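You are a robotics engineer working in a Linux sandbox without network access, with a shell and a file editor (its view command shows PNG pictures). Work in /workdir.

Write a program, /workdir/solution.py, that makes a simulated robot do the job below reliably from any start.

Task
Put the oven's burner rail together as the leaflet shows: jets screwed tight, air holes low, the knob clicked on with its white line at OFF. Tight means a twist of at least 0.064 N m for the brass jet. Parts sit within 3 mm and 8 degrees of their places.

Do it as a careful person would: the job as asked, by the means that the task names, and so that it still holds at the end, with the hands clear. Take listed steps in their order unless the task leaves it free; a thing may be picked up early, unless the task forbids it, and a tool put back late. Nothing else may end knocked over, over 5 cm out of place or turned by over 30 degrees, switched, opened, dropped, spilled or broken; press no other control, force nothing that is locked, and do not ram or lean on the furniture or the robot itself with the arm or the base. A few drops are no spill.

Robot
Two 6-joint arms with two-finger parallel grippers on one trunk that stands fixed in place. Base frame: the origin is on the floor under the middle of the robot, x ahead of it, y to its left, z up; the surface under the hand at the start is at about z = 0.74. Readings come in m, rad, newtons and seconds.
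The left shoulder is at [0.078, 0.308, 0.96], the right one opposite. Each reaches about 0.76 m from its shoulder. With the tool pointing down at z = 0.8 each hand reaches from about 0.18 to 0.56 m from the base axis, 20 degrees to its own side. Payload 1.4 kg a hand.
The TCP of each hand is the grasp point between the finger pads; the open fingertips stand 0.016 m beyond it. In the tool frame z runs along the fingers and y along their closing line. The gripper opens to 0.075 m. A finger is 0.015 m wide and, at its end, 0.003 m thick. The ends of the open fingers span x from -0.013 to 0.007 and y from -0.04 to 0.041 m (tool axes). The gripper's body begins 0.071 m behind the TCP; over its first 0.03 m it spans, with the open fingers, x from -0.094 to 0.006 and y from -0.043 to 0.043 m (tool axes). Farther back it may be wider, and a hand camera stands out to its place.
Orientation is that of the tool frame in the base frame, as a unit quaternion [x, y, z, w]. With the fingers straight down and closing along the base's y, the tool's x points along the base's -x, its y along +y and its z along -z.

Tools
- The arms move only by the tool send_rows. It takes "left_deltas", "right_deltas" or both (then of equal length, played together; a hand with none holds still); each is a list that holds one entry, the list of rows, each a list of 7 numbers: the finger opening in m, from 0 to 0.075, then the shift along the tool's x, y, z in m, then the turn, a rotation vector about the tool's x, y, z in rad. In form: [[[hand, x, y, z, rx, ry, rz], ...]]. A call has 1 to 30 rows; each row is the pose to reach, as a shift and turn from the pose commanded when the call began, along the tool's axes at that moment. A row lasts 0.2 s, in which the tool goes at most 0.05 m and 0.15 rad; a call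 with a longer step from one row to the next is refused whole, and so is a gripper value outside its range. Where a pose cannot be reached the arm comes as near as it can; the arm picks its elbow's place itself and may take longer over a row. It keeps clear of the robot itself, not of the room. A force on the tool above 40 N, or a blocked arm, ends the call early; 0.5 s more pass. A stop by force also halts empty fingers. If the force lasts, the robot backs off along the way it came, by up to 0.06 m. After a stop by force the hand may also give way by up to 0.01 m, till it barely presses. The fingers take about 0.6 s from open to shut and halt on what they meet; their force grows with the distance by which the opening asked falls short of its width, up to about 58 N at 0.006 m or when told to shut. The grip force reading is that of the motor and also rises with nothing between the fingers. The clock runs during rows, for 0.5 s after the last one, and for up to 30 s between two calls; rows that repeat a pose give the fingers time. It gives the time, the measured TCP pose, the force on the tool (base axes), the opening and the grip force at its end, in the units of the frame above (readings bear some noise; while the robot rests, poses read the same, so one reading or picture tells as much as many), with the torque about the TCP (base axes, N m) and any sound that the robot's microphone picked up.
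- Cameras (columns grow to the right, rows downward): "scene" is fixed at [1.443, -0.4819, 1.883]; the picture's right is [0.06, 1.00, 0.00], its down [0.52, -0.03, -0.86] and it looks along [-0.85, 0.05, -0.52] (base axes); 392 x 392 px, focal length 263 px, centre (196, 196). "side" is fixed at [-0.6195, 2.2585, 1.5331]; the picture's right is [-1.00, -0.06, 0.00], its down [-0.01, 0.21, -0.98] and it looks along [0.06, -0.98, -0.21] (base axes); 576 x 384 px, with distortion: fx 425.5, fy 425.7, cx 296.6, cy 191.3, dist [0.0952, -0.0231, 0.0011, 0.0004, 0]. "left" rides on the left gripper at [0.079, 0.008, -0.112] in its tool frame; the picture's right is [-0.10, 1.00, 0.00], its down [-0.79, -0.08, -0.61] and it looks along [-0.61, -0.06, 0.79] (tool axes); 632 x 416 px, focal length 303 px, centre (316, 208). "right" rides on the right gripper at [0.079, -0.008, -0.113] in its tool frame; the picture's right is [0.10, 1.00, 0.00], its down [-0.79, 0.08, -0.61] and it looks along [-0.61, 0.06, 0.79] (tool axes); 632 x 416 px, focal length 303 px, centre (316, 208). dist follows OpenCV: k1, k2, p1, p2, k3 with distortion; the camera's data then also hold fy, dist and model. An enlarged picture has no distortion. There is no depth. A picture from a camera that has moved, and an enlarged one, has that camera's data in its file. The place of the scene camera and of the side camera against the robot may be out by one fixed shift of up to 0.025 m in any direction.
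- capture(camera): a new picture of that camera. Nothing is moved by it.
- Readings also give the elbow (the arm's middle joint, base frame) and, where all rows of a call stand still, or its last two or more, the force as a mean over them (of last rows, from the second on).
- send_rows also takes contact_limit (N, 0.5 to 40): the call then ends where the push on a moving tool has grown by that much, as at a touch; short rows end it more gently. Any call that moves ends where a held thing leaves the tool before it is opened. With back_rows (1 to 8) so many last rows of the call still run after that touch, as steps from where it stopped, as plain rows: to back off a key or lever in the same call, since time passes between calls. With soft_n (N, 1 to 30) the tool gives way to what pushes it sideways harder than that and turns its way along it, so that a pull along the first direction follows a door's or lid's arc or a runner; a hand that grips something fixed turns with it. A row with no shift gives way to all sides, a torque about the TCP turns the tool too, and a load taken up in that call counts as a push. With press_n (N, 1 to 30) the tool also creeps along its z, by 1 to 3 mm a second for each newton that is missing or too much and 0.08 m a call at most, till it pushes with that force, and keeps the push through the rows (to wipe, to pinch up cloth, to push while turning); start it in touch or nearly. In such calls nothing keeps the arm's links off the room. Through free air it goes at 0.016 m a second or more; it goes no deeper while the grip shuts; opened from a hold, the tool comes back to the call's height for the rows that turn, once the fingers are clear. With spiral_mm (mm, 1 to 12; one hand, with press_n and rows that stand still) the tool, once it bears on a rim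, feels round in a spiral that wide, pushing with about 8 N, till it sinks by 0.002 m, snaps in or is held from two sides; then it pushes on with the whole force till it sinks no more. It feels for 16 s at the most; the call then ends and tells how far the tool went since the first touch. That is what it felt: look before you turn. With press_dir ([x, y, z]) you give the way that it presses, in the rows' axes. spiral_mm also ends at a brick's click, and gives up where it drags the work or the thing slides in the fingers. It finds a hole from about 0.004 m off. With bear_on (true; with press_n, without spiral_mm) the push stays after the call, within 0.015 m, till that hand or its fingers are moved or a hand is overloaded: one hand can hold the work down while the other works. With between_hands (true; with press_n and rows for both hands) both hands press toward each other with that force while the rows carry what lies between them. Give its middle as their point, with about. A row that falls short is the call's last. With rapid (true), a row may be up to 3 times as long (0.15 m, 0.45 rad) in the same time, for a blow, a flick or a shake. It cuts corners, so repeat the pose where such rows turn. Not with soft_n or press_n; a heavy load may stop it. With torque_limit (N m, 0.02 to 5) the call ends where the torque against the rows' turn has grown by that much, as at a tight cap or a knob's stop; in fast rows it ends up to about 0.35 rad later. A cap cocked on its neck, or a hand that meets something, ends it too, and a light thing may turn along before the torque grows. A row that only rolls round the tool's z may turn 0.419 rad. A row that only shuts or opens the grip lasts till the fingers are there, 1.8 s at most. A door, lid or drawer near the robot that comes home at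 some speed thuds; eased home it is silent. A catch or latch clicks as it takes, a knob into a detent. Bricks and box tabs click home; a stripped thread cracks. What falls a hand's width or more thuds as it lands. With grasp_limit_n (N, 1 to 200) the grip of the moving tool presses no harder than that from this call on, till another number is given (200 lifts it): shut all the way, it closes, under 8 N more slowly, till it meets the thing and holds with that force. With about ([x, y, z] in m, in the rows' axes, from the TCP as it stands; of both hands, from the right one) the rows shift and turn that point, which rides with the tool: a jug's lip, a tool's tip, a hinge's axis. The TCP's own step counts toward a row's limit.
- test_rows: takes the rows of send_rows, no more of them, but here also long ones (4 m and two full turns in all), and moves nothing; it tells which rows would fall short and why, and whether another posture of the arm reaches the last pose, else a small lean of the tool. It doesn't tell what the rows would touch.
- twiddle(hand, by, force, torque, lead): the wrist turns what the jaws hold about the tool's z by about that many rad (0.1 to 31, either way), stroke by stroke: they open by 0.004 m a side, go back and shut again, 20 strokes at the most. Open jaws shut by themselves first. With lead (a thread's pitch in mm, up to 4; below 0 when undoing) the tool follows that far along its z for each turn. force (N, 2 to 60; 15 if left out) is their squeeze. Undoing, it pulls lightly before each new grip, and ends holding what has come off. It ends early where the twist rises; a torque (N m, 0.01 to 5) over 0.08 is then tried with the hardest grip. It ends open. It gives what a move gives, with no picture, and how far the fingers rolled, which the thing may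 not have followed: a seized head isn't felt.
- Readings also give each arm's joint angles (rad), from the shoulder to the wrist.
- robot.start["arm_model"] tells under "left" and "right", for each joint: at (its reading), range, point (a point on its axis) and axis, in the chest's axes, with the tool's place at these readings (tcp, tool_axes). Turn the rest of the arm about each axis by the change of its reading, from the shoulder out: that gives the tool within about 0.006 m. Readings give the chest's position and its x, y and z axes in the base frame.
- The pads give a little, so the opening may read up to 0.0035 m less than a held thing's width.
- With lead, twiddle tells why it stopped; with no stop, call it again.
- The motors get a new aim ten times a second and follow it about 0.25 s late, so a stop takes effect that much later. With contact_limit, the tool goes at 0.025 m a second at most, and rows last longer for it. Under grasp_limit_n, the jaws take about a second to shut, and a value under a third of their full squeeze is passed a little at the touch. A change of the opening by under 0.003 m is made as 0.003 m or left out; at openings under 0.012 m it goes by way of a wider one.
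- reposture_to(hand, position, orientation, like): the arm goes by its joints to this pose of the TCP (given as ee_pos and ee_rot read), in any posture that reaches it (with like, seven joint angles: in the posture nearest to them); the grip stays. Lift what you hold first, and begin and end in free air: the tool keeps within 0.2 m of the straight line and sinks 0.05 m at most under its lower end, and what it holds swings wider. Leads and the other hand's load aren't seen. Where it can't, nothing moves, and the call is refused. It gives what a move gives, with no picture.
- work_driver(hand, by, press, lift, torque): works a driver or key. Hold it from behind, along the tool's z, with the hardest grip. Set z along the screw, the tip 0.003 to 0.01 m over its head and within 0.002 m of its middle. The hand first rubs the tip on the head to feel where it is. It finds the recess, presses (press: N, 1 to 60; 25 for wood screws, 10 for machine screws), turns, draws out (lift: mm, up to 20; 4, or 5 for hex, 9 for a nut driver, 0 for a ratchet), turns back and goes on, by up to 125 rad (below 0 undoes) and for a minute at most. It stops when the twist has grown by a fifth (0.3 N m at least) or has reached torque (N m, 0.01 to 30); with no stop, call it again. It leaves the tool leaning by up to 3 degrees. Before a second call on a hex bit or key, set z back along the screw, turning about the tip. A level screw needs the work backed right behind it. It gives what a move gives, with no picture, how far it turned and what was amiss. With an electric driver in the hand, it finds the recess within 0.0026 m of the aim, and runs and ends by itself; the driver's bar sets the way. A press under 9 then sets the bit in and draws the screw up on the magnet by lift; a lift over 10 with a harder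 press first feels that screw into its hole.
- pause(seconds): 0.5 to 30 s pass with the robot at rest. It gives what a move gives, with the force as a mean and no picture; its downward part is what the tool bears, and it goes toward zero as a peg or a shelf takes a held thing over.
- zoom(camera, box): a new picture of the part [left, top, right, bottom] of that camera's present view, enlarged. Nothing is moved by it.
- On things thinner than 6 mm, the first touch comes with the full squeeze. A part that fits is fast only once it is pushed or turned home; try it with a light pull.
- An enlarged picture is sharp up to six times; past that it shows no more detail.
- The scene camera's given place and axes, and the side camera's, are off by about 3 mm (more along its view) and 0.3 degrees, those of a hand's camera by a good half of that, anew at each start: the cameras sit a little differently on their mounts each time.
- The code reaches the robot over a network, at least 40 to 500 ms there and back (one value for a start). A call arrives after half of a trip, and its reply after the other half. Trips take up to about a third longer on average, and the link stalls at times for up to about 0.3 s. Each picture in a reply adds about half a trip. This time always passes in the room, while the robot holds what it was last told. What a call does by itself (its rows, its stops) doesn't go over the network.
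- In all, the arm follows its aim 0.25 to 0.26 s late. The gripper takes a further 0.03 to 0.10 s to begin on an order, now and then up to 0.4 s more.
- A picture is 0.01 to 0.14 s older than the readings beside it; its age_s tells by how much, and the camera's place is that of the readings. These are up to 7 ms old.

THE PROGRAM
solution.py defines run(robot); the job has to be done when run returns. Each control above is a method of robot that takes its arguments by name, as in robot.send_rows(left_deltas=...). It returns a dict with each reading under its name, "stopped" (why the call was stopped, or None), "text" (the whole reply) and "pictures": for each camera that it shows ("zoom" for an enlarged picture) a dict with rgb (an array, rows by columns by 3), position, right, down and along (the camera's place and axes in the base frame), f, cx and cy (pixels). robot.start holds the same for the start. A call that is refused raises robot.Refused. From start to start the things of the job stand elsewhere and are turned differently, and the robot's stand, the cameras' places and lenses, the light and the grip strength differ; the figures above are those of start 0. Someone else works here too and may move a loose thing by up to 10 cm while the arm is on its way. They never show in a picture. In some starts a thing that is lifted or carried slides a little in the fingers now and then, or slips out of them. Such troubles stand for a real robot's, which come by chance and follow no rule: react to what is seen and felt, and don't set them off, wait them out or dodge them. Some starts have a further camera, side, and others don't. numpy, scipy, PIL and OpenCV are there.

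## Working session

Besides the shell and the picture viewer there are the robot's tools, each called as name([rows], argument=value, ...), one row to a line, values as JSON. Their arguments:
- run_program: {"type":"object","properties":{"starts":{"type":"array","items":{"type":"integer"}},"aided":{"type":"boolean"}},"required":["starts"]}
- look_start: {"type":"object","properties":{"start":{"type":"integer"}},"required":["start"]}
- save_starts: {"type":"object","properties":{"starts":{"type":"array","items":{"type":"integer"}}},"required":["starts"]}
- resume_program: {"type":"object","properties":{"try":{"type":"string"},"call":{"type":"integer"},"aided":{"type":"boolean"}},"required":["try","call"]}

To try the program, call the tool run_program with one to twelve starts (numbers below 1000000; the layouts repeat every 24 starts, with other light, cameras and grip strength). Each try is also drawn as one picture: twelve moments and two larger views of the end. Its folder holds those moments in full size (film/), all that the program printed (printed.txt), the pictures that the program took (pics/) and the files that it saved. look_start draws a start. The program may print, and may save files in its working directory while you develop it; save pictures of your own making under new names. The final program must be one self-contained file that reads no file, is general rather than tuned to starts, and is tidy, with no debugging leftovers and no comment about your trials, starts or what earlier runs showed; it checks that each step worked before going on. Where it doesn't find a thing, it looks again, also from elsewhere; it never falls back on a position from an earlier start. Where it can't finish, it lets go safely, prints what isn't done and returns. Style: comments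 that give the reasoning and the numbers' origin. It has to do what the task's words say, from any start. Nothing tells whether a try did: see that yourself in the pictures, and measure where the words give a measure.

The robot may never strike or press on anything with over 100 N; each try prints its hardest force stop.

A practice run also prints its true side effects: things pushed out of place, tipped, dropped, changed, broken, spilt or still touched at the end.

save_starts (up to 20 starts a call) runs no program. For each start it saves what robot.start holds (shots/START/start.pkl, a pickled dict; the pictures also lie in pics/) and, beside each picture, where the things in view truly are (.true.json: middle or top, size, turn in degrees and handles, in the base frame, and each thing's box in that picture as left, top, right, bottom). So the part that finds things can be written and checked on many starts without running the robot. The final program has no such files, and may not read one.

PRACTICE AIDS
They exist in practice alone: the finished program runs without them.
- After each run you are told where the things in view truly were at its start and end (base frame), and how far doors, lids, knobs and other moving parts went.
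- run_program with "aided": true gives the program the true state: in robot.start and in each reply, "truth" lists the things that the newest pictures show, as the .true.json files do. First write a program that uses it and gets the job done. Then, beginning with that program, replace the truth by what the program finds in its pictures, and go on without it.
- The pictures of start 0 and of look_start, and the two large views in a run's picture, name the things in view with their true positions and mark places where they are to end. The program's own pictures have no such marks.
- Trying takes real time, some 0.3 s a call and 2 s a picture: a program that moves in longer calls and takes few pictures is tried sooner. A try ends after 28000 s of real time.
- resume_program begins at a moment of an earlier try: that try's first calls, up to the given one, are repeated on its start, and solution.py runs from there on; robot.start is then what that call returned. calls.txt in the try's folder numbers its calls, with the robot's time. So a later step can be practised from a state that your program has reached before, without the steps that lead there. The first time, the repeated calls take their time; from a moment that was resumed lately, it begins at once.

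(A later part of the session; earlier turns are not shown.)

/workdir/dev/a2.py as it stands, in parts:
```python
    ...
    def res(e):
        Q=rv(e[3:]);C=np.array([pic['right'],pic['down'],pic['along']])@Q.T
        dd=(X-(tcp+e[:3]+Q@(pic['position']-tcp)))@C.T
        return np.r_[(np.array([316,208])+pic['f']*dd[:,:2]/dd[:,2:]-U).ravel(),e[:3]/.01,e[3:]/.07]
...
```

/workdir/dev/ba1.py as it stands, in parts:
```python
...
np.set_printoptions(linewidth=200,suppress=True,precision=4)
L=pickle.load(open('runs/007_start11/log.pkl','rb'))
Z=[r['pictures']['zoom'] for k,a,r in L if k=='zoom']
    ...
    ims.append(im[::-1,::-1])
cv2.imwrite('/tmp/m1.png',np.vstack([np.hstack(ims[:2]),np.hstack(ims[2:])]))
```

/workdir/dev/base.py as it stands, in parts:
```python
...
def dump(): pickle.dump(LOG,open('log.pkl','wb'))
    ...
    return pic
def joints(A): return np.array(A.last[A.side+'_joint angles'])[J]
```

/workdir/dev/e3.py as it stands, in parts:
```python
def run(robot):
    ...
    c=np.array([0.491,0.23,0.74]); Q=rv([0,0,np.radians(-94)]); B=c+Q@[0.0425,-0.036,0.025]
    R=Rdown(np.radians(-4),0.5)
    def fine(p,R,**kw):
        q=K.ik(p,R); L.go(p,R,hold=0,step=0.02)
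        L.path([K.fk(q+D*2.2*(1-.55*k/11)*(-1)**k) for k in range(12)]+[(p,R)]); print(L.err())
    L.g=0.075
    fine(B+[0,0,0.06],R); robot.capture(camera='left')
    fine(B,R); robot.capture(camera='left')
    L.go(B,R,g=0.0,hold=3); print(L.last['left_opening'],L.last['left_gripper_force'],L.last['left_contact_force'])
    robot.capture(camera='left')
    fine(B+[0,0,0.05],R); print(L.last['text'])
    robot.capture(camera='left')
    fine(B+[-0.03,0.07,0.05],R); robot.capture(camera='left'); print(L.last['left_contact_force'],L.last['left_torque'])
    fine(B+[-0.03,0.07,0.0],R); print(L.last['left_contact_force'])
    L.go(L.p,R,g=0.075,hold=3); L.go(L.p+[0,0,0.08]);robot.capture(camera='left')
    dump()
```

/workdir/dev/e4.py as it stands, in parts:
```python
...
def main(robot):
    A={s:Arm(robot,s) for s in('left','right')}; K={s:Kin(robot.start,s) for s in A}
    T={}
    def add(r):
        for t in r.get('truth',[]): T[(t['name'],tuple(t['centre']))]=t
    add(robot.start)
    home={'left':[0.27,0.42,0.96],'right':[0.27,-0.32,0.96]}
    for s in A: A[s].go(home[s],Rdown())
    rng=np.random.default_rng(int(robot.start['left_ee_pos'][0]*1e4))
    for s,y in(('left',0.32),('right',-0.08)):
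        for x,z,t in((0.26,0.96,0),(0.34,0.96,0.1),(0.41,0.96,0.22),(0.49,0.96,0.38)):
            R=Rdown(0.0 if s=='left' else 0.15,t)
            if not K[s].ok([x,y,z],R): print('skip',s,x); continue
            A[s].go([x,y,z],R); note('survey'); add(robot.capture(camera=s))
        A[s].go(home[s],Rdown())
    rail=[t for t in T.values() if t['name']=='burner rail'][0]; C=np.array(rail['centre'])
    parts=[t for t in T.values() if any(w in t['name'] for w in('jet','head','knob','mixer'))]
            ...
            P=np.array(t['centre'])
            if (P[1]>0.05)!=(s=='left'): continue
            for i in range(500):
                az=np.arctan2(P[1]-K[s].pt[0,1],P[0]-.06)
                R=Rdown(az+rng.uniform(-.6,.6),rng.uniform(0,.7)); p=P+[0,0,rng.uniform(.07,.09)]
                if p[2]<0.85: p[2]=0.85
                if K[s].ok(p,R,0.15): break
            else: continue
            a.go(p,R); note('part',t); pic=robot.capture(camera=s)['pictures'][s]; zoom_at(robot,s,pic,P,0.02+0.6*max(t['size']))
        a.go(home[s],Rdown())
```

```bash
mkdir -p /workdir/src; cd /workdir; cat > src/a_geom.py <<'E'
import cv2
import numpy as np
from scipy.spatial.transform import Rotation

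MM = 0.001
DEG = np.pi / 180
EX, EY, UP = np.eye(3)


# ---------------------------------------------------------------------------- geometry

def turn(vector):
    return Rotation.from_rotvec(vector).as_matrix()


def turn_vector(R):
    return Rotation.from_matrix(R).as_rotvec()


def unit(v):
    return v / (np.linalg.norm(v, axis=-1, keepdims=True) + 1e-12)


def wrap(angle):
    return (angle + np.pi) % (2 * np.pi) - np.pi


def heading(v):
    return np.arctan2(v[1], v[0])


def level(angle):
    return np.array([np.cos(angle), np.sin(angle), 0.0])


class Pose:
    """A rigid placement. pose @ pose chains two, pose @ points maps points."""

    def __init__(self, p=(0, 0, 0), R=np.eye(3)):
        self.p, self.R = np.array(p, float), R

    def __matmul__(self, other):
        if isinstance(other, Pose):
            return Pose(self @ other.p, self.R @ other.R)
        return np.asarray(other, float) @ self.R.T + self.p

    def inv(self):
        return Pose(-self.p @ self.R, self.R.T)

    def shifted(self, d):
        return Pose(self.p + d, self.R)

    def nudged(self, e):
        """Shifted by e[:3] and turned about its own origin by e[3:], in the outer axes."""
        return Pose(self.p + e[:3], turn(e[3:]) @ self.R)

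    def swung(self, vector, about):
        Q = turn(vector)
        return Pose(about + Q @ (self.p - about), Q @ self.R)

    def minus(self, other):
        """The nudge that takes other to self."""
        return np.r_[self.p - other.p, turn_vector(self.R @ other.R.T)]


def stations(length, step):
    n = max(2, int(length / step))
    return (np.arange(n)[:, None] + 0.5) / n


def line(a, b, step):
    a, b = np.asarray(a, float), np.asarray(b, float)
    points = a + stations(np.linalg.norm(b - a), step) * (b - a)
    return points, np.broadcast_to(unit(b - a), points.shape)


class Block:
    """A box with rounded edges, sizes in mm."""

    def __init__(self, xs, ys, zs, rounding=0.0, drawn=True):
        lo, hi = np.array([xs, ys, zs], float).T * MM
        self.mid, self.half, self.r, self.drawn = (lo + hi) / 2, (hi - lo) / 2, rounding * MM, drawn

    def gap(self, X):
        d = np.abs(X - self.mid) - self.half + self.r
        return np.linalg.norm(np.maximum(d, 0), axis=-1) + np.minimum(d.max(-1), 0) - self.r

    def edges(self, eye, step):
        """Only edges against the background: a rounded crease has no sharp line."""
        core = self.half - self.r
        for a, b, c in ((0, 1, 2), (1, 2, 0), (2, 0, 1)) if self.drawn else ():
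            for sb, sc in ((1, 1), (1, -1), (-1, 1), (-1, -1)):
                p, run = self.mid.copy(), np.eye(3)[a] * core[a]
                p[[b, c]] += sb * core[b], sc * core[c]
                vb, vc = sb * (eye - p)[b], sc * (eye - p)[c]
                if (vb > 0) != (vc > 0) and core[a] > MM:
                    p[[b, c]] += self.r * unit(np.array([sb * abs(vc), sc * abs(vb)]))
                    yield line(p - run, p + run, step)


class Cone:
    """An upright cylinder or cone from (radius, height) to (radius, height), in mm."""

    def __init__(self, foot, top, at=(0, 0)):
        (self.r0, self.z0), (self.r1, self.z1) = np.array([foot, top], float) * MM
        self.at = np.r_[at, 0] * MM
        self.slope = (self.r1 - self.r0) / (self.z1 - self.z0)

    def gap(self, X):
        X = X - self.at
        z = X[..., 2]
        side = np.hypot(X[..., 0], X[..., 1]) - np.interp(z, (self.z0, self.z1), (self.r0, self.r1))
        side, ends = side / np.hypot(1, self.slope), np.maximum(self.z0 - z, z - self.z1)
        return np.where((side > 0) & (ends > 0), np.hypot(side, ends), np.maximum(side, ends))

    def edges(self, eye, step):
        e = eye - self.at
        cos = (self.r0 + self.slope * (e[2] - self.z0)) / (np.hypot(e[0], e[1]) + 1e-9)
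        for sign in (1, -1) if abs(cos) < 0.95 else ():
            out = level(heading(e) + sign * np.arccos(cos))
            yield line(self.at + out * self.r0 + UP * self.z0, self.at + out * self.r1 + UP * self.z1, step)


class Ring:
    """A level circle that shows as an edge (radius and height in mm)."""

    def __init__(self, r, z, at=(0, 0)):
        self.r, self.mid = r * MM, np.r_[at, z] * MM

    def edges(self, eye, step):
        a = 2 * np.pi * stations(2 * np.pi * self.r, min(step, self.r / 2))
        yield self.mid + self.r * (np.cos(a) * EX + np.sin(a) * EY), np.cos(a) * EY - np.sin(a) * EX


class Patch:
    """A printed level rectangle, in mm."""

    def __init__(self, xs, ys, z):
        self.corners = np.array([(xs[i], ys[j], z) for i, j in ((0, 0), (1, 0), (1, 1), (0, 1))]) * MM

    def edges(self, eye, step):
        for k in range(4):
            yield line(self.corners[k - 1], self.corners[k], step)


class Shape:
    """A thing as a set of such pieces, within a given radius of its z axis and a height."""

    def __init__(self, name, radius, height, pieces):
        self.name, self.radius, self.height, self.pieces = name, radius * MM, height * MM, pieces
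        self.solids = [piece for piece in pieces if hasattr(piece, "gap")]
        self.mid = UP * self.height / 2
        self.size = np.hypot(self.radius, self.height / 2)

    def gap(self, X):
        """Distance of points from the surface, negative inside."""
        return np.min([solid.gap(X) for solid in self.solids], axis=0)

    def edges(self, eye, step):
        found = [edge for piece in self.pieces for edge in piece.edges(eye, step)]
        return tuple(np.concatenate(column) for column in zip(*found))
E
cat > src/c_view.py <<'E'


# ---------------------------------------------------------------------------- seeing

RAY = np.geomspace(0.7, 110, 30)[:, None, None] * MM   # where a line of sight is tested


class View:
    """A picture with the true place of its camera, as well as that is known."""

    def __init__(self, picture, eye, hand, opening):
        self.rgb, self.eye, self.hand, self.opening = picture["rgb"], eye, hand, opening
        self.f, self.centre = picture["f"], np.array([picture["cx"], picture["cy"]]) - 0.5
        self.extent = np.array(self.rgb.shape[1::-1])
        # In logarithms a step of colour is as high in shadow as in light; the 20 grey
        # levels keep the grain of black areas from counting.
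        self.log = np.log(self.rgb.astype(np.float32) + 20)
        self.blurs = {}

    def blurred(self, sigma):
        if sigma not in self.blurs:
            self.blurs[sigma] = cv2.GaussianBlur(self.log, (0, 0), sigma)
        return self.blurs[sigma]

    def pixels(self, X):
        d = self.eye.inv() @ X
        return self.centre + self.f * d[..., :2] / np.maximum(d[..., 2:], MM)

    def pixel_size(self, point):
        return max((point - self.eye.p) @ self.eye.R[:, 2], 0.03) / self.f

    def on_plane(self, u, z):
        u = np.asarray(u, float)
        rays = np.concatenate([(u - self.centre) / self.f, np.ones(u.shape[:-1] + (1,))], -1) @ self.eye.R.T
        return self.eye.p + rays * (z - self.eye.p[2]) / np.minimum(rays[..., 2:], -1e-3)

    def open_to(self, X, others=()):
        """Which points are in the picture and hidden neither by the fingers nor by others."""
        u = self.pixels(X)
        seen = ((u > 4) & (u < self.extent - 5)).all(-1) & ~behind_hand(self.hand.inv() @ X, self.hand.inv() @ self.eye.p, self.opening)
        sight = X + RAY * unit(self.eye.p - X)
        for shape, pose in others:
            seen &= (shape.gap(pose.inv() @ sight) > -0.1 * MM).all(0)
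        return seen

    def outline(self, shape, pose, others=(), spacing=7):
        """Visible edge points in the shape's frame, their pixels and their normals in the picture."""
        step = spacing * self.pixel_size(pose @ shape.mid)
        points, tangents = shape.edges(pose.inv() @ self.eye.p, step)
        X = pose @ points
        u = self.pixels(X)
        run = self.pixels(pose @ (points + tangents * step / spacing)) - u
        keep = self.open_to(X, [(shape, pose), *others]) & (np.linalg.norm(run, axis=1) > 0.2)
        return points[keep], u[keep], unit(run[keep])[:, ::-1] * (1, -1)

    def find_edges(self, u, normals, reach):
        """Offset along each normal to the best edge within reach pixels, and that edge's height."""
        s = np.arange(-reach - 2, reach + 2.1, 0.5)
        image, profile = self.blurred(0.9 if reach < 7 else 1.6), 0
        for aside in (-2, 0, 2):
            at = ((u + aside * normals[:, ::-1] * (1, -1))[:, None] + s[:, None] * normals[:, None]).astype(np.float32)
            profile = profile + cv2.remap(image, at[..., 0], at[..., 1], cv2.INTER_LINEAR, borderMode=cv2.BORDER_REPLICATE) / 3
        rise, s = np.linalg.norm(profile[:, 4:] - profile[:, :-4], axis=2), s[2:-2]
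        a, b, c = rise[:, :-2], rise[:, 1:-1], rise[:, 2:]
        merit = np.sqrt(b) * ((b >= a) & (b > c)) * np.exp(-0.5 * (s[1:-1] / (0.8 * reach)) ** 2)
        k = np.arange(len(u)), merit.argmax(1)
        offset = s[1:-1][k[1]] + 0.25 * (a - c)[k] / np.minimum((a - 2 * b + c)[k], -1e-9)
        return offset, b[k] * (merit[k] > 0)

    def edge_field(self, scale):
        """Direction of the edges at 1/scale of the size, as a complex number of the doubled
        angle (so that light-dark and dark-light count alike), of length near 1 on a clear edge."""
        small = cv2.resize(self.log, None, fx=1 / scale, fy=1 / scale, interpolation=cv2.INTER_AREA)
        small = cv2.GaussianBlur(small, (0, 0), 0.9)
        g = (cv2.Sobel(small, -1, 1, 0) + 1j * cv2.Sobel(small, -1, 0, 1)) / 8
        return ((g * g).sum(2) / ((np.abs(g) ** 2).sum(2) + 0.05 ** 2)).astype(np.complex64)


def search(view, shape, guesses, radius, grain, others=()):
    """Slide the outline of each guess over the picture, up to radius (m) from where it is
    expected, in steps of grain (m). Gives the guesses moved to their best match, best first."""
    mid = guesses[0] @ shape.mid
    scale = max(1.0, grain / view.pixel_size(mid))
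    n = int(radius / view.pixel_size(mid) / scale) + 1
    field = np.pad(view.edge_field(scale), n + 2)
    ranked = []
    for guess in guesses:
        _, u, normals = view.outline(shape, guess, others, spacing=2.5 * scale)
        total = np.zeros((2 * n + 1, 2 * n + 1), np.complex64)
        for (col, row), normal in zip(np.round((u + 0.5) / scale - 0.5).astype(int) + 2, normals):
            total += field[row:row + 2 * n + 1, col:col + 2 * n + 1] * np.complex64(complex(*normal) ** -2)
        row, col = np.unravel_index(total.real.argmax(), total.shape)
        mid = guess @ shape.mid
        there = view.on_plane(view.pixels(mid) + scale * np.array([col - n, row - n]), mid[2])
        ranked.append((total.real.max() / (len(u) + 8), guess.shifted(there - mid)))
    return [pose for _, pose in sorted(ranked, key=lambda entry: -entry[0])]


class Fit:
    """A measured pose, its covariance, and the share of the outline that lies on edges."""

    def __init__(self, pose, cov=None, match=0.0, count=0):
        self.pose, self.cov, self.match, self.count = pose, cov, match, count


def fit(views, shape, guess, spread, reach, others=()):
    """Draw the outline of a shape onto the edges in the views, starting within reach (m) of
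    them. spread is the covariance of the guess; it holds what the pictures can't tell."""
    pose, prior = guess, np.linalg.inv(spread)
    for shrink in (1, 0.7, 0.5, 0.35, 0.2, 0.1, 0.1):
        rows = []
        for view in views:
            points, u, normals = view.outline(shape, pose, others)
            if len(points):
                size = view.pixel_size(pose @ shape.mid)
                within = int(np.clip(reach * shrink / size, 3, 40))
                offset, height = view.find_edges(u, normals, within)
                slopes = [((view.pixels(pose.nudged(e) @ points) - u) * normals).sum(1) / 1e-5 for e in 1e-5 * np.eye(6)]
                # Neighbouring points share their errors (0.4 px of grain, 0.12 mm of shape),
                # so each is given three times that.
                error = np.full(len(u), np.hypot(0.4, 0.12 * MM / size))
                rows.append(np.column_stack([*slopes, offset, height, error, np.maximum(within / 4, error)]))
        if sum(map(len, rows)) < 12:
            return Fit(guess)
        rows = np.concatenate(rows)
        A, (offset, height, error, slack) = rows[:, :6], rows[:, 6:].T
        clear = height ** 2 / (height ** 2 + 0.06 ** 2)
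        step = np.zeros(6)
        for _ in range(5):
            weight = clear / (1 + ((offset - A @ step) / (1.5 * slack)) ** 2) ** 2 / (3 * error) ** 2
            cov = np.linalg.inv(A.T * weight @ A + prior)
            step = cov @ (A.T * weight @ offset - prior @ pose.minus(guess))
        pose = pose.nudged(step)
    match = np.mean(clear * np.exp(-0.5 * ((offset - A @ step) / (1.5 * error)) ** 2))
    return Fit(pose, cov, match, len(rows))


def spread_of(shift_mm, turn_deg):
    return np.diag(np.r_[np.ones(3) * shift_mm * MM, np.ones(3) * turn_deg * DEG] ** 2)
E
cat > src/b_shapes.py <<'E'


TABLE = 0.74
CAMERA = np.array([79, 0, -112]) * MM


def finger_gap(X, opening):
    """Distance of points (tool frame) from the fingers and the gripper's body, roughly."""
    x, y, z = X[..., 0], np.abs(X[..., 1]) - opening / 2, X[..., 2]
    back = 16 * MM - z
    finger = np.max([x - 7 * MM, (-x - 4.5 * MM - 0.92 * back) / 1.36, -x - 94 * MM, -y, y - 3 * MM - 0.3 * back, -back], axis=0)
    body = np.max([x - 9 * MM, -x - 94 * MM, np.abs(X[..., 1]) - 60 * MM, z + 58 * MM], axis=0)
    return np.minimum(finger, body)


def behind_hand(X, eye, opening):
    """Which points (tool frame) the hand hides from its own camera."""
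    length = np.linalg.norm(X - eye, axis=-1, keepdims=True)
    steps = np.linspace(0.07, 0.16, 31)[:, None, None]
    return (finger_gap(eye + np.minimum(steps, length - MM) * (X - eye) / length, opening) < 0.4 * MM).any(0)


def rail_shape(px=135, py=65, pz=5, pr=1.5, bx=120, by0=15, by1=47, bz=33, br=2, kx0=13.5, kx1=71.5, ky0=-65, ky1=-7, kz=25, kr=1, lx0=-110, lx1=-10, ly0=-53, ly1=-17, lz=5.2, sd=85, sy=31, sr=3.9, sz=43, sr1=3, sc=1, hx=42.5, hy=-36, hr=3, hz=38, hr1=2):
    P = [Block((-px, px), (-py, py), (0, pz), pr), Block((-bx, bx), (by0, by1), (pz, bz), br), Block((kx0, kx1), (ky0, ky1), (pz, kz), kr), Patch((lx0, lx1), (ly0, ly1), lz)]
    for x in (-sd, 0, sd):
        P += [Cone((sr, bz), (sr, sz - sc), (x, sy)), Ring(sr1, sz, (x, sy)), Ring(sr, bz, (x, sy))]
    P += [Cone((hr, kz), (hr, hz - 2), (hx, hy)), Ring(hr1, hz, (hx, hy)), Ring(hr, kz, (hx, hy))]
    return Shape("rail", 150, 47, P)


def jet_shape(r=8.9, z1=10.5, r1=8.7, z2=15.5, r2=3.5, h=22):
    return Shape("jet", 9, 22, [Cone((r, 0), (r, z1)), Cone((r1, z1), (r1, z2)), Cone((r1, z2), (r2, h)), Ring(r, 0), Ring(r2, h), Ring(r1, z2)])


def tube_shape(h=75, r=12.5, ri=9.7):
    return Shape("tube", 12.5, h, [Cone((r, 0), (r, h)), Ring(r, 0), Ring(r, h), Ring(ri, h)])


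def head_shape(r=28, z0=12, z1=22, rc=18, r2=15, h=26):
    return Shape("head", r, 26, [Cone((rc, 0), (rc, z0)), Cone((r, z0), (r, z1)), Cone((r, z1), (r2, h)), Ring(rc, 0), Ring(r, z0), Ring(r, z1)])


def knob_shape(r=16, z0=7, l=15, w=6, z1=13, h=26, br=1.5, m0=3, m1=14, mw=1.2):
    return Shape("knob", 17, 26, [Cone((r, 0), (r, z0)), Ring(r, 0), Ring(r, z0), Block((-w, w), (-l, l), (z0, h), br), Patch((-mw, mw), (m0, m1), h + 0.1)])
E
cat > dev/lib.py <<'E'
import pickle,sys,glob
for f in sorted(glob.glob('/workdir/src/[a-c]_*.py')): exec(compile(open(f).read(),f,'exec'))
np.set_printoptions(linewidth=200,suppress=True,precision=1)
def mkview(pic,last,side,err=None):
    hand=Pose(last[side+'_ee_pos'],Rotation.from_quat(last[side+'_ee_rot']).as_matrix())
    eye=Pose(pic['position'],Rotation.from_matrix(np.array([pic['right'],pic['down'],pic['along']]).T).as_matrix())
    if err is not None:
        h2=hand@err; eye=h2@hand.inv()@eye; hand=h2
    v=View(pic,eye,hand,last[side+'_opening']); v.side=side; v.q=np.array(last[side+'_joint angles'])[[0,1,3,4,5,6]]; v.pic=pic; v.last=last
    return v
def load(run):
    L=pickle.load(open(run+'/log.pkl','rb')); out=[];tag=None;last=L[0][2];T={}
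    for k,a,r in L:
        if k=='note':
            if a[0]!='cmd': tag=a
            continue
        for t in r.get('truth',[]): T[(t['name'],tuple(t['centre']))]=t
        if 'left_ee_pos' in r: last=r
        if k in('capture','zoom') and a['camera'] in('left','right'):
            out.append((tag,k,mkview(r['pictures']['zoom' if k=='zoom' else a['camera']],last,a['camera'])))
    return out,list(T.values())
def draw(view,items,txt='',crop=None):
    im=view.rgb[...,::-1].copy()
    for shape,pose in items:
        for p in view.outline(shape,pose,[(s,q) for s,q in items if q is not pose],spacing=5)[1]: cv2.circle(im,(int(p[0]*8),int(p[1]*8)),5,(0,255,0),-1,cv2.LINE_AA,3)
    if crop is not None:
        im=cv2.getRectSubPix(im,(crop[1],crop[1]),tuple(map(float,view.pixels(crop[0]))))
    im=im[::-1,::-1].copy(); cv2.putText(im,txt,(3,14),0,.5,(255,255,0),1); return im
def sheet(ims,cols,scale=1,out='/tmp/m1.png'):
    ims=[cv2.resize(i,None,fx=scale,fy=scale,interpolation=cv2.INTER_AREA) for i in ims]
    h=max(i.shape[0] for i in ims);w=max(i.shape[1] for i in ims);M=np.zeros((-(-len(ims)//cols)*h,cols*w,3),np.uint8)
    for k,i in enumerate(ims): M[k//cols*h:k//cols*h+i.shape[0],k%cols*w:k%cols*w+i.shape[1]]=i
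    cv2.imwrite(out,M)
def calib(maker,free,data,spread,rounds=6,reach=1.5*MM):
    """data: list of [views,pose]"""
    import inspect
    par={k:v.default for k,v in inspect.signature(maker).parameters.items()}; par0=dict(par)
    for it in range(rounds):
        sh=maker(**par);H=np.eye(len(free))/2**2;g=np.array([(par0[k]-par[k])/2**2 for k in free]);ms=[]
        for d in data:
            views,pose=d[:2]
            F=fit(views,sh,pose,spread,reach);pose=F.pose;ms.append(F.match)
            if len(d)==2: d[1]=pose
            A=[];b=[];w=[]
            for v in views:
                size=v.pixel_size(pose@sh.mid);step=7*size;eye=pose.inv()@v.eye.p
                P,T=sh.edges(eye,step);u=v.pixels(pose@P);run=v.pixels(pose@(P+T*size))-u;keep=v.open_to(pose@P,[(sh,pose)])&(np.linalg.norm(run,axis=1)>.2)
                n=unit(run)[:,::-1]*(1,-1)
                cols=[((v.pixels(pose.nudged(e)@P)-u)*n).sum(1)/1e-5 for e in 1e-5*np.eye(6)]
                for k in free:
                    for dd in(1e-4,-1e-4):
                        P2=maker(**{**par,k:par[k]+dd}).edges(eye,step)[0]
                        if len(P2)==len(P): break
                    cols.append(((v.pixels(pose@P2)-u)*n).sum(1)/dd)
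                if not keep.any(): continue
                W=int(max(3,reach*(1-it/rounds)/size));off,h=v.find_edges(u[keep],n[keep],W)
                A.append(np.array(cols).T[keep]);b.append(off);w.append(h**2/(h**2+.06**2)/(1+(off/max(1,W/2))**2)**2)
            if not A: continue
            A=np.concatenate(A);b=np.concatenate(b);w=np.concatenate(w)
            N=A.T*w@A;r=A.T*w@b;N[:6,:6]+=np.linalg.inv(spread)*4
            Kk=N[6:,:6]@np.linalg.inv(N[:6,:6]);H+=N[6:,6:]-Kk@N[:6,6:];g+=r[6:]-Kk@r[:6]
        dx=np.linalg.solve(H,g)
        for k,x in zip(free,dx): par[k]+=x
    print('match',np.round(np.percentile(ms,[0,25,50,100]),2).tolist(),', '.join('%s=%.2f(%.2f)'%(k,par[k],s) for k,s in zip(free,np.sqrt(np.diag(np.linalg.inv(H))))))
    return maker(**par)
E
cat > dev/c1.py <<'E'
exec(open('/workdir/dev/lib.py').read())
sh=rail_shape();data=[]
V,_=load('runs/007_start11');Z=[v for t,k,v in V if k=='zoom']
g=Pose([.429,.154,.74],turn(UP*-88*DEG))
def loc(views,g):
    p=search(views[0],sh,[g.nudged(np.r_[0,0,0,0,0,a*DEG]) for a in(-6,-3,0,3,6)],.035,2*MM)[0]
    p=fit(views,sh,p,spread_of(15,3),6*MM).pose
    return fit(views,sh,p,spread_of(15,3),2*MM)
for vs in(Z[0:3],Z[3:6],Z[6:9],Z[9:12]):
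    F=loc(vs,g);print(F.match);data.append([vs,F.pose])
for run in('runs/010_start5','runs/010_start21','runs/010_start17'):
    V,T=load(run);t=[t for t in T if t['name']=='burner rail'][0];g=Pose([*t['centre'][:2],.74],turn(UP*t['yaw']*DEG));o=[]
    for tag,k,v in V:
        if tag[0]=='rail':
            F=loc([v],g);o.append(round(float(F.match),2))
            if F.match>.4: data.append([[v],F.pose])
    print(o)
fr='py pz pr bx by0 by1 bz br kx0 kx1 ky0 ky1 kz kr lx0 lx1 ly0 ly1 lz sd sy sr sz sr1 hx hy hr hz hr1'.split()
sh=calib(rail_shape,fr,data,spread_of(15,3),rounds=8,reach=3*MM)
sheet([draw(data[i][0][k],[(sh,data[i][1])]) for i,k in((0,1),(2,2),(3,1),(22,0))],2)
E
time python3 dev/c1.py
```

```text
0.6516312140721711
0.6944513322190528
0.711566607925017
0.6560697184938848
[0.59, 0.58, 0.57, 0.54, 0.62, 0.58, 0.62, 0.58, 0.61, 0.65, 0.78, 0.71, 0.74, 0.67, 0.68]
[0.61, 0.67, 0.64, 0.64, 0.7, 0.65, 0.65, 0.62, 0.66, 0.66, 0.32, 0.41, 0.29, 0.23, 0.23]
[0.67, 0.66, 0.69, 0.7, 0.67, 0.52, 0.69, 0.58, 0.72, 0.75, 0.57, 0.61, 0.55, 0.65, 0.55]
match [0.39, 0.68, 0.77, 0.88] py=65.03(0.04), pz=4.83(0.13), pr=1.71(0.14), bx=120.38(0.05), by0=12.61(0.05), by1=47.49(0.05), bz=33.83(0.10), br=5.37(0.12), kx0=13.08(0.05), kx1=71.16(0.05), ky0=-64.84(0.06), ky1=-7.39(0.06), kz=25.16(0.10), kr=1.07(0.14), lx0=-109.99(0.05), lx1=-9.97(0.04), ly0=-53.04(0.04), ly1=-17.00(0.04), lz=5.65(0.10), sd=84.97(0.04), sy=30.08(0.04), sr=3.93(0.02), sz=42.02(0.10), sr1=2.91(0.02), hx=42.51(0.05), hy=-36.00(0.06), hr=2.67(0.03), hz=37.27(0.11), hr1=1.85(0.03)
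real	0m52.686s
user	0m54.957s
sys	0m0.890s
```

View /tmp/m1.png

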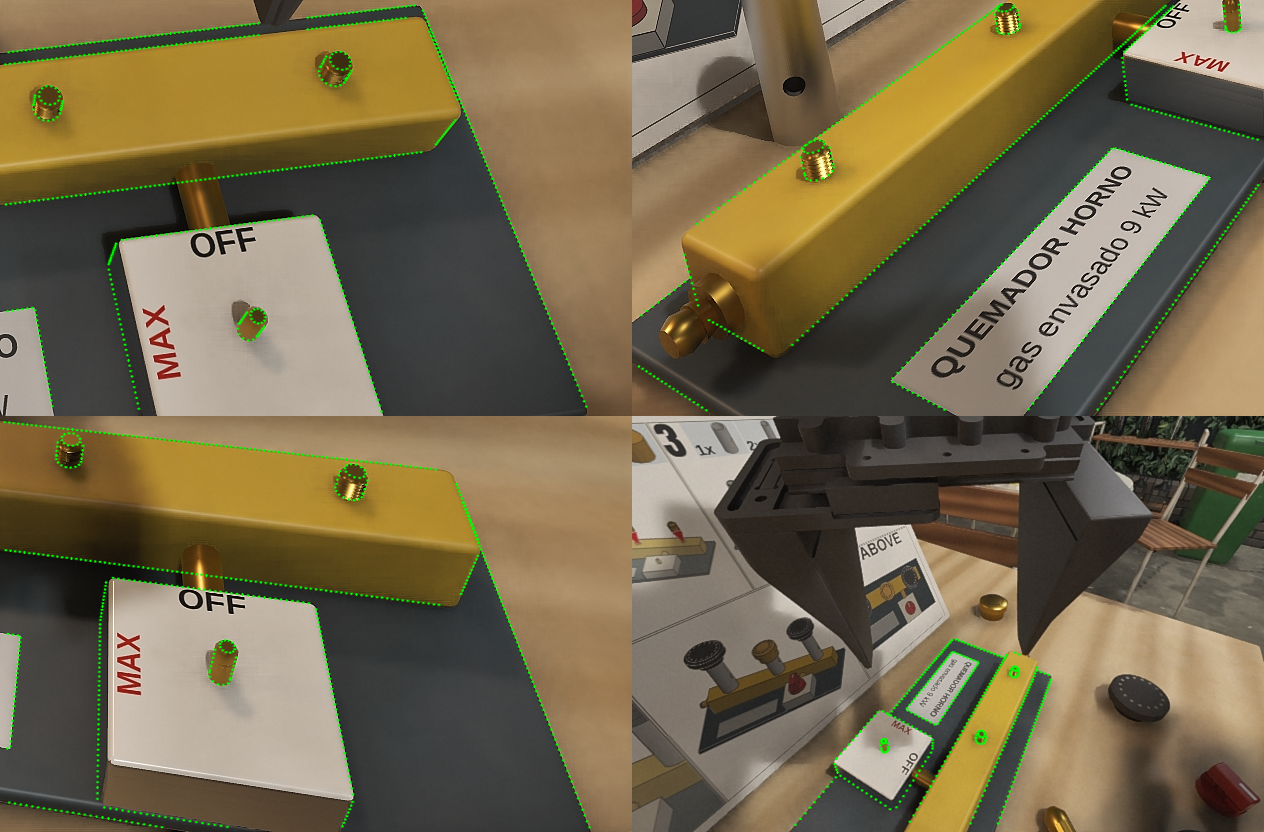

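```bash
cd /workdir; python3 - <<'E'
s=open('src/a_geom.py').read()
s=s.replace('''    def __init__(self, xs, ys, zs, rounding=0.0, drawn=True):''','''    def __init__(self, xs, ys, zs, rounding=0.0, drawn="all"):''')
s=s.replace('''        for a, b, c in ((0, 1, 2), (1, 2, 0), (2, 0, 1)) if self.drawn else ():
            for sb, sc in ((1, 1), (1, -1), (-1, 1), (-1, -1)):
''','''        for a, b, c in {"all": ((0, 1, 2), (1, 0, 2), (2, 0, 1)), "top": ((0, 1, 2), (1, 0, 2)), "none": ()}[self.drawn]:
            for sb, sc in ((1, 1), (-1, 1), (1, -1), (-1, -1))[:4 if self.drawn == "all" else 2]:
''')
open('src/a_geom.py','w').write(s)
s=open('src/b_shapes.py').read()
i=s.index('def rail_shape');j=s.index('    for x in (-sd')
s=s[:i]+'''def rail_shape(px=135, py=65, pz=10, pr=1.5, bx=120, by0=13, by1=47, bz0=10, bz=38, br=3, kx0=13.8, kx1=71.2, ky0=-64.7, ky1=-7.3, kz=29.7, lx0=-110, lx1=-10, ly0=-53, ly1=-17, lz=10.3, sd=85, sy=30, sr=3.9, sz=47, sr1=2.9, sc=1, hx=42.5, hy=-36, hr=3, hz=42, hr1=1.9):
    P = [Block((-px, px), (-py, py), (4, pz), pr, "top"), Block((-bx, bx), (by0, by1), (bz0, bz), br), Block((kx0 + .3, kx1 - .3), (ky0 + .3, ky1 - .3), (pz, kz - .3), 0, "none"), Patch((kx0, kx1), (ky0, ky1), kz), Patch((lx0, lx1), (ly0, ly1), lz)]
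'''+s[j:]
open('src/b_shapes.py','w').write(s)
s=open('dev/c1.py').read()
s=s.replace("fr='py pz pr bx by0 by1 bz br kx0 kx1 ky0 ky1 kz kr lx0 lx1 ly0 ly1 lz sd sy sr sz sr1 hx hy hr hz hr1'","fr='py pz bx by0 by1 bz0 bz br kx0 kx1 ky0 ky1 kz lx0 lx1 ly0 ly1 lz sd sy sr sr1 hx hy hr hz hr1'").replace('rounds=8,reach=3*MM','rounds=6,reach=2*MM').replace('.4: data','.5: data')
s=s[:s.index('sheet(')]+"pickle.dump([(d[0][0].side,d[0][0].q,d[0][0].hand.p,d[0][0].hand.R,d[1].p,d[1].R) for d in data],open('/tmp/raildata.pkl','wb'))\n"
open('dev/c1.py','w').write(s)
E
python3 dev/c1.py | tail -1 &
cat > dev/c2.py <<'E'
exec(open('/workdir/dev/lib.py').read())
D={}
def mk(n): return {'brass jet':jet_shape,'long mixer tube':tube_shape,'short mixer tube':lambda h=50,r=12.5,ri=9.7:tube_shape(h,r,ri),'large burner head':head_shape,'small burner head':lambda r=21,z0=12,z1=22,rc=18,r2=10,h=26:head_shape(r,z0,z1,rc,r2,h),'gas knob':knob_shape}[n]
for run in('runs/010_start5','runs/010_start21','runs/010_start17'):
    V,T=load(run)
    for tag,k,v in V:
        if tag[0]=='part' and k=='zoom':
            t=tag[1];n=t['name'];sh=mk(n)();c=np.array(t['centre'])
            if n=='brass jet':
                G=[Pose(c-level(a)*.011,turn(UP*a)@turn(EY*np.pi/2)) for a in np.arange(0,360,10)*DEG]+[Pose([*c[:2],.74])]
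            elif n=='gas knob': G=[Pose([*c[:2],.74],turn(UP*a)) for a in np.arange(0,360,8)*DEG]
            else: G=[Pose([*c[:2],.74])]
            Fs=[fit([v],sh,p,spread_of(8,4),2*MM) for p in search(v,sh,G,.02,.6*MM)[:3]]
            F=max(Fs,key=lambda F:F.match); D.setdefault(n,[]).append([[v],F.pose])
ims=[]
for n,fr in(('brass jet','r r1 z2 r2'),('long mixer tube','r ri'),('short mixer tube','r ri'),('large burner head','z0 z1 rc'),('small burner head','z0 z1 rc'),('gas knob','r z0 l w br m0 m1 mw')):
    print(n,end=' ');sh=calib(mk(n),fr.split(),D[n],spread_of(8,4),reach=2*MM)
    for vs,p in D[n][:{'brass jet':9}.get(n,3)]: ims.append(draw(vs[0],[(sh,p)],crop=(p@sh.mid,380)))
sheet(ims,6,.8)
E
python3 dev/c2.py; wait
```

```text
brass jet match [0.65, 0.68, 0.76, 0.8] r=8.87(0.02), r1=8.98(0.02), z2=15.87(0.03), r2=3.86(0.03)
long mixer tube match [0.56, 0.73, 0.76, 0.87] r=12.28(0.07), ri=9.41(0.07)
short mixer tube match [0.77, 0.79, 0.81, 0.85] r=12.34(0.06), ri=9.40(0.06)
large burner head match [0.0, 0.68, 0.91, 0.95] z0=12.51(1.12), z1=21.43(1.12), rc=18.00(2.00)
small burner head match [0.17, 0.44, 0.72, 0.78] z0=12.34(0.62), z1=23.42(0.60), rc=18.15(0.17)
gas knob match [0.69, 0.7, 0.7, 0.73] r=16.57(0.12), z0=7.90(0.09), l=15.59(0.12), w=5.99(0.09), br=2.22(0.25), m0=1.90(0.10), m1=14.41(0.16), mw=1.33(0.03)
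match [0.6, 0.71, 0.78, 0.92] py=64.84(0.07), pz=9.68(0.07), bx=120.20(0.04), by0=12.47(0.08), by1=47.04(0.08), bz0=10.34(0.07), bz=38.58(0.05), br=4.44(0.13), kx0=13.68(0.04), kx1=71.30(0.04), ky0=-64.98(0.08), ky1=-7.38(0.07), kz=29.17(0.06), lx0=-110.07(0.04), lx1=-9.98(0.04), ly0=-53.20(0.07), ly1=-17.10(0.06), lz=10.41(0.07), sd=85.00(0.03), sy=29.88(0.08), sr=3.89(0.02), sr1=2.92(0.02), hx=42.67(0.05), hy=-35.99(0.08), hr=2.55(0.03), hz=41.79(0.08), hr1=1.88(0.03)
```

View /tmp/m1.png

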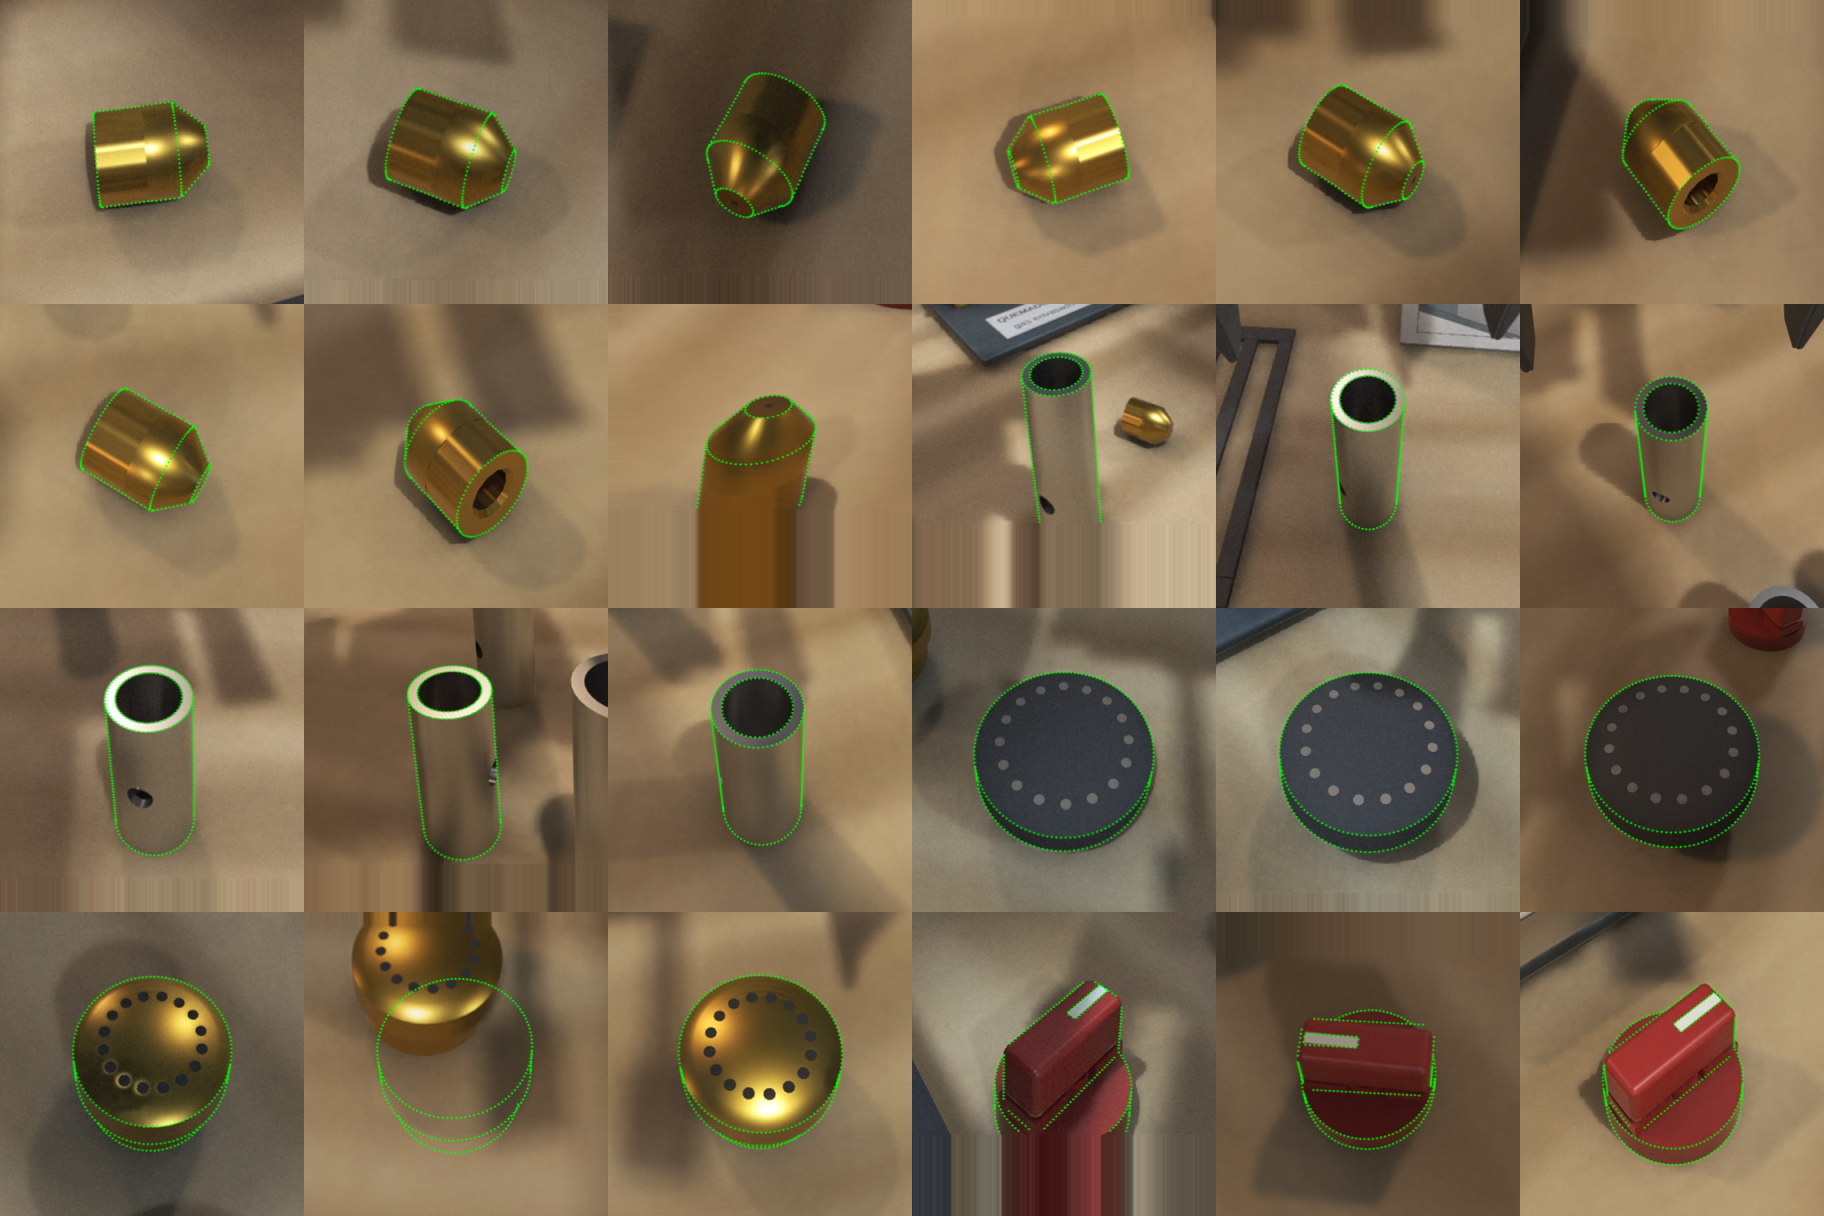

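```bash
cd /workdir; grep -ho '"name": "gas knob"[^}]*' shots/1/pics/000_left.true.json; cat > dev/a3.py <<'E'
exec(open('/workdir/dev/lib.py').read())
D=pickle.load(open('/tmp/raildata.pkl','rb'))
R={0:(.429,.154,-88),1:(.472,.124,-88),2:(.507,.074,95),3:(.609,.179,-98)}
last=None
for side,q,hp,hR,p,Q in D[4:]:
    k=min(R,key=lambda k:np.hypot(*(p[:2]-R[k][:2]))+abs(wrap(heading(Q[:,0])-R[k][2]*DEG)))
    if k==2 and side=='right': continue
    T=Pose([*R[k][:2],.74],turn(UP*R[k][2]*DEG));h=Pose(hp,hR);ht=T@Pose(p,Q).inv()@h;E=h.inv()@ht
    e=ht.minus(h)
    print(k,side[0],np.round(q,1),'tool',E.p*1e3,np.degrees(turn_vector(E.R)),' base',e[:3]*1e3,np.degrees(e[3:]))
E
python3 dev/a3.py
```

```text
"name": "gas knob", "centre": [0.391, 0.106, 0.753], "size": [0.034, 0.034, 0.026], "yaw": -103.0, "tilt": 0, "foot_top_z": [0.74, 0.766], "box": [220, 110, 250, 146]
1 l [ 0.2  0.3  2.   0.5  1.  -1.1] tool [-4.6 -0.2 -3.7] [-1.7 -1.9  4.4]  base [-0.4 -1.6  5.7] [-0.4 -4.3 -2.6]
1 l [ 0.1  0.2  2.   0.7  1.  -1. ] tool [-4.2 -1.1 -2.1] [-1.2 -2.6  4.9]  base [-0.  -2.5  4.2] [-0.8 -4.5 -3.3]
1 l [ 0.3  0.4  1.8  0.6  1.2 -0.9] tool [-4.1 -2.  -2. ] [-1.5 -2.3  4.2]  base [-1.2 -3.   3.7] [-1.1 -3.9 -2.9]
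1 l [ 0.1  0.3  1.7  1.   1.2 -0.8] tool [-3.3 -0.  -1.4] [-0.6 -2.6  4.2]  base [ 1.6 -1.8  2.7] [-1.3 -3.6 -3.1]
1 l [0.3 0.8 1.1 1.2 1.6 0.5] tool [ 2.4 -1.  -0.3] [ 2.7 -1.6  2.9]  base [-2.1 -1.5  0.3] [-2.2 -2.2 -2.9]
1 l [0.8 0.3 1.7 0.9 2.  0.6] tool [ 4.  -7.2 -3.4] [ 2.1 -0.4  2.5]  base [-5.5 -7.1 -0. ] [-0.9  0.3 -3.2]
1 l [0.5 0.2 2.1 0.4 1.9 1. ] tool [ 5.1 -2.2 -6.2] [2.4 0.1 2.8]  base [-5.8 -5.1  3.1] [-0.3 -0.8 -3.6]
1 l [0.5 0.6 1.3 1.2 1.8 1.3] tool [ 7.9 -0.7 -3. ] [2.6 0.7 2.7]  base [-5.1 -6.7  0.9] [-1.6 -1.  -3.3]
1 l [0.5 0.8 1.  1.4 1.6 1.3] tool [ 9.9  1.5 -0.3] [ 3.6 -0.4  3.4]  base [-7.5 -6.6  0.2] [-1.9 -3.  -3.4]
1 l [0.7 0.7 1.1 1.3 2.  1.6] tool [10.9 -0.2 -0.2] [1.7 1.1 2.3]  base [-6.1 -8.1 -4. ] [-1.2  0.1 -2.8]
1 r [0.7 0.7 1.3 0.8 1.5 0.2] tool [ 1.2 -0.1 -0.7] [ 1.  -0.3  3.1]  base [-1.1 -0.8  0.2] [ 0.1  0.2 -3.3]
1 r [1.  1.1 0.6 1.  2.  0.4] tool [ 1.5  3.5 -1.5] [ 0.6 -0.3  2.7]  base [-3.5  2.1 -0.4] [ 1.3 -0.3 -2.5]
1 r [0.8 0.7 1.1 0.9 1.7 0.4] tool [ 1.  -0.3 -0.7] [ 1.1 -0.4  3.1]  base [-1.  -0.7  0.2] [ 0.3 -0.1 -3.3]
1 r [1.  0.7 1.3 0.7 1.9 0.7] tool [ 2.7  1.9 -1.2] [ 0.7 -0.1  2.7]  base [-3.4  1.1 -0.3] [ 0.7  0.3 -2.7]
1 r [1.  0.7 1.2 1.  2.  1.4] tool [ 3.1  0.9 -1.5] [ 0.1 -0.6  2.6]  base [-2.8  2.2  0.1] [ 1.  -0.6 -2.4]
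2 l [ 0.3  0.5  1.3  1.1  1.3 -1.1] tool [ 4.3  2.5 -1.7] [0.6 0.8 2.6]  base [1.4 5.  0.2] [ 1.  -0.1 -2.6]
2 l [ 0.4  0.4  1.9  0.3  1.2 -0.7] tool [ 6.6  1.6 -0.2] [0.7 1.2 2.7]  base [-0.2  5.9 -3.5] [ 1.8 -0.4 -2.4]
2 l [ 0.2  0.5  1.3  1.2  1.3 -0.4] tool [ 3.1  1.5 -1.8] [0.2 0.9 2.9]  base [-1.5  3.6  0.5] [ 0.9 -0.  -2.9]
2 l [ 0.4  0.8  1.   1.2  1.4 -0.4] tool [ 4.8  2.1 -1. ] [0.3 1.2 2.8]  base [-1.8  5.1 -0.5] [ 1.   0.3 -2.9]
2 l [ 0.5  0.5  1.3  1.1  1.6 -0.4] tool [ 3.4  1.3 -1.1] [0.5 1.1 3.1]  base [-1.5  3.4  0.3] [ 1.1  0.7 -3. ]
2 l [ 0.5  0.4  1.7  0.6  1.6 -0.2] tool [6.2 2.2 0.1] [0.3 1.4 3.1]  base [-2.6  5.7 -2.1] [ 1.9  0.7 -2.8]
2 l [0.5 0.3 2.  0.2 1.4 0.1] tool [ 6.2  2.4 -0.3] [-0.4  1.5  3.1]  base [-3.8  3.9 -3.7] [ 2.3 -0.  -2.5]
2 l [0.5 0.4 1.6 0.7 1.5 0.1] tool [ 4.5  1.4 -1.3] [-0.   1.   3.2]  base [-3.8  2.9 -0.9] [ 1.5  0.1 -3. ]
2 l [0.6 0.6 1.1 1.3 1.7 0.9] tool [ 3.   4.2 -1.8] [-0.7  0.8  3.1]  base [-4.4  3.1  0.9] [ 1.1  1.1 -2.9]
2 l [0.6 0.6 1.1 1.3 1.8 1.4] tool [ 2.7  3.7 -1.1] [-1.   0.4  3.2]  base [-4.7  0.3 -0. ] [ 1.2  1.3 -2.9]
3 l [ 0.1  0.8  0.8  1.2  1.2 -1.2] tool [-2.6  4.4  3.5] [1.5 0.7 3.2]  base [ 5.6 -2.  -1.5] [ 1.1  0.5 -3.4]
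3 l [-0.1  0.5  1.4  0.9  1.1 -1.1] tool [-0.6  1.3  3.9] [1.4 0.5 3.3]  base [ 2.5 -1.4 -3. ] [ 0.9 -0.  -3.5]
3 l [ 0.1  0.4  1.7  0.5  1.4 -0.7] tool [-0.1 -0.4  5.4] [1.4 1.  4.1]  base [ 2.2 -1.6 -4.6] [ 1.7  0.8 -4.1]
3 l [ 0.1  0.6  1.4  0.8  1.3 -0.5] tool [-3.   1.8  4. ] [0.7 1.  4.1]  base [ 4.6 -1.2 -2.4] [ 1.4  0.2 -4. ]
3 l [ 0.1  0.5  1.5  0.6  1.3 -0.4] tool [1.4 2.3 5. ] [0.8 1.5 3.9]  base [ 2.4  1.2 -5.1] [ 1.9  0.5 -3.8]
3 l [ 0.1  0.4  1.5  0.8  1.5 -0.2] tool [-1.2  1.3  5.2] [0.6 1.1 4.4]  base [ 3.3  0.2 -4.4] [ 1.3  0.6 -4.3]
3 l [0.3 0.8 0.8 1.2 1.5 0.2] tool [-2.   2.9  4. ] [-0.   1.   4.5]  base [ 3.6  2.2 -3.3] [ 1.7  0.4 -4.3]
3 l [0.3 0.6 1.5 0.5 1.7 0.3] tool [4.9 6.3 6.5] [-0.4  2.9  4.7]  base [-1.   6.1 -8.2] [ 2.7  2.7 -4. ]
3 l [0.1 0.6 1.2 1.  1.6 0.3] tool [-4.   4.4  4.1] [-0.5  0.9  4.1]  base [ 4.2  5.  -3.2] [ 1.5  0.8 -3.9]
3 l [0.4 0.9 0.8 1.2 1.8 1. ] tool [0.5 4.5 6. ] [-1.   0.7  5.1]  base [-0.9  4.3 -6.1] [ 2.1  1.8 -4.5]
3 r [ 0.7  0.9  1.1  0.5  1.5 -0.4] tool [ 1.9 -0.5 -0.6] [ 0.   0.4 -0.3]  base [-0.3 -2.  -0.5] [-0.4  0.   0.1]
3 r [0.7 0.9 0.8 0.9 1.5 0. ] tool [0.4 1.6 0.9] [ 0.1 -0.4 -1.1]  base [-0.9  1.4 -0.9] [-0.3 -0.8  0.9]
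3 r [0.7 0.7 1.3 0.5 1.5 0.1] tool [ 5.7 -3.2  3.4] [-0.   0.  -1.2]  base [-0.3 -3.6 -6.4] [-0.5 -0.5  1. ]
3 r [0.7 1.  0.6 0.9 1.3 0.1] tool [-0.7  0.   2.3] [ 0.2 -1.2 -1.4]  base [ 1.1  1.5 -1.5] [ 0.2 -1.7  0.7]
3 r [0.9 1.1 0.5 0.9 1.9 0.7] tool [-0.5  1.6  0.1] [ 0.   0.3 -1.1]  base [0.2 1.6 0.5] [-0.7  0.   0.9]
```

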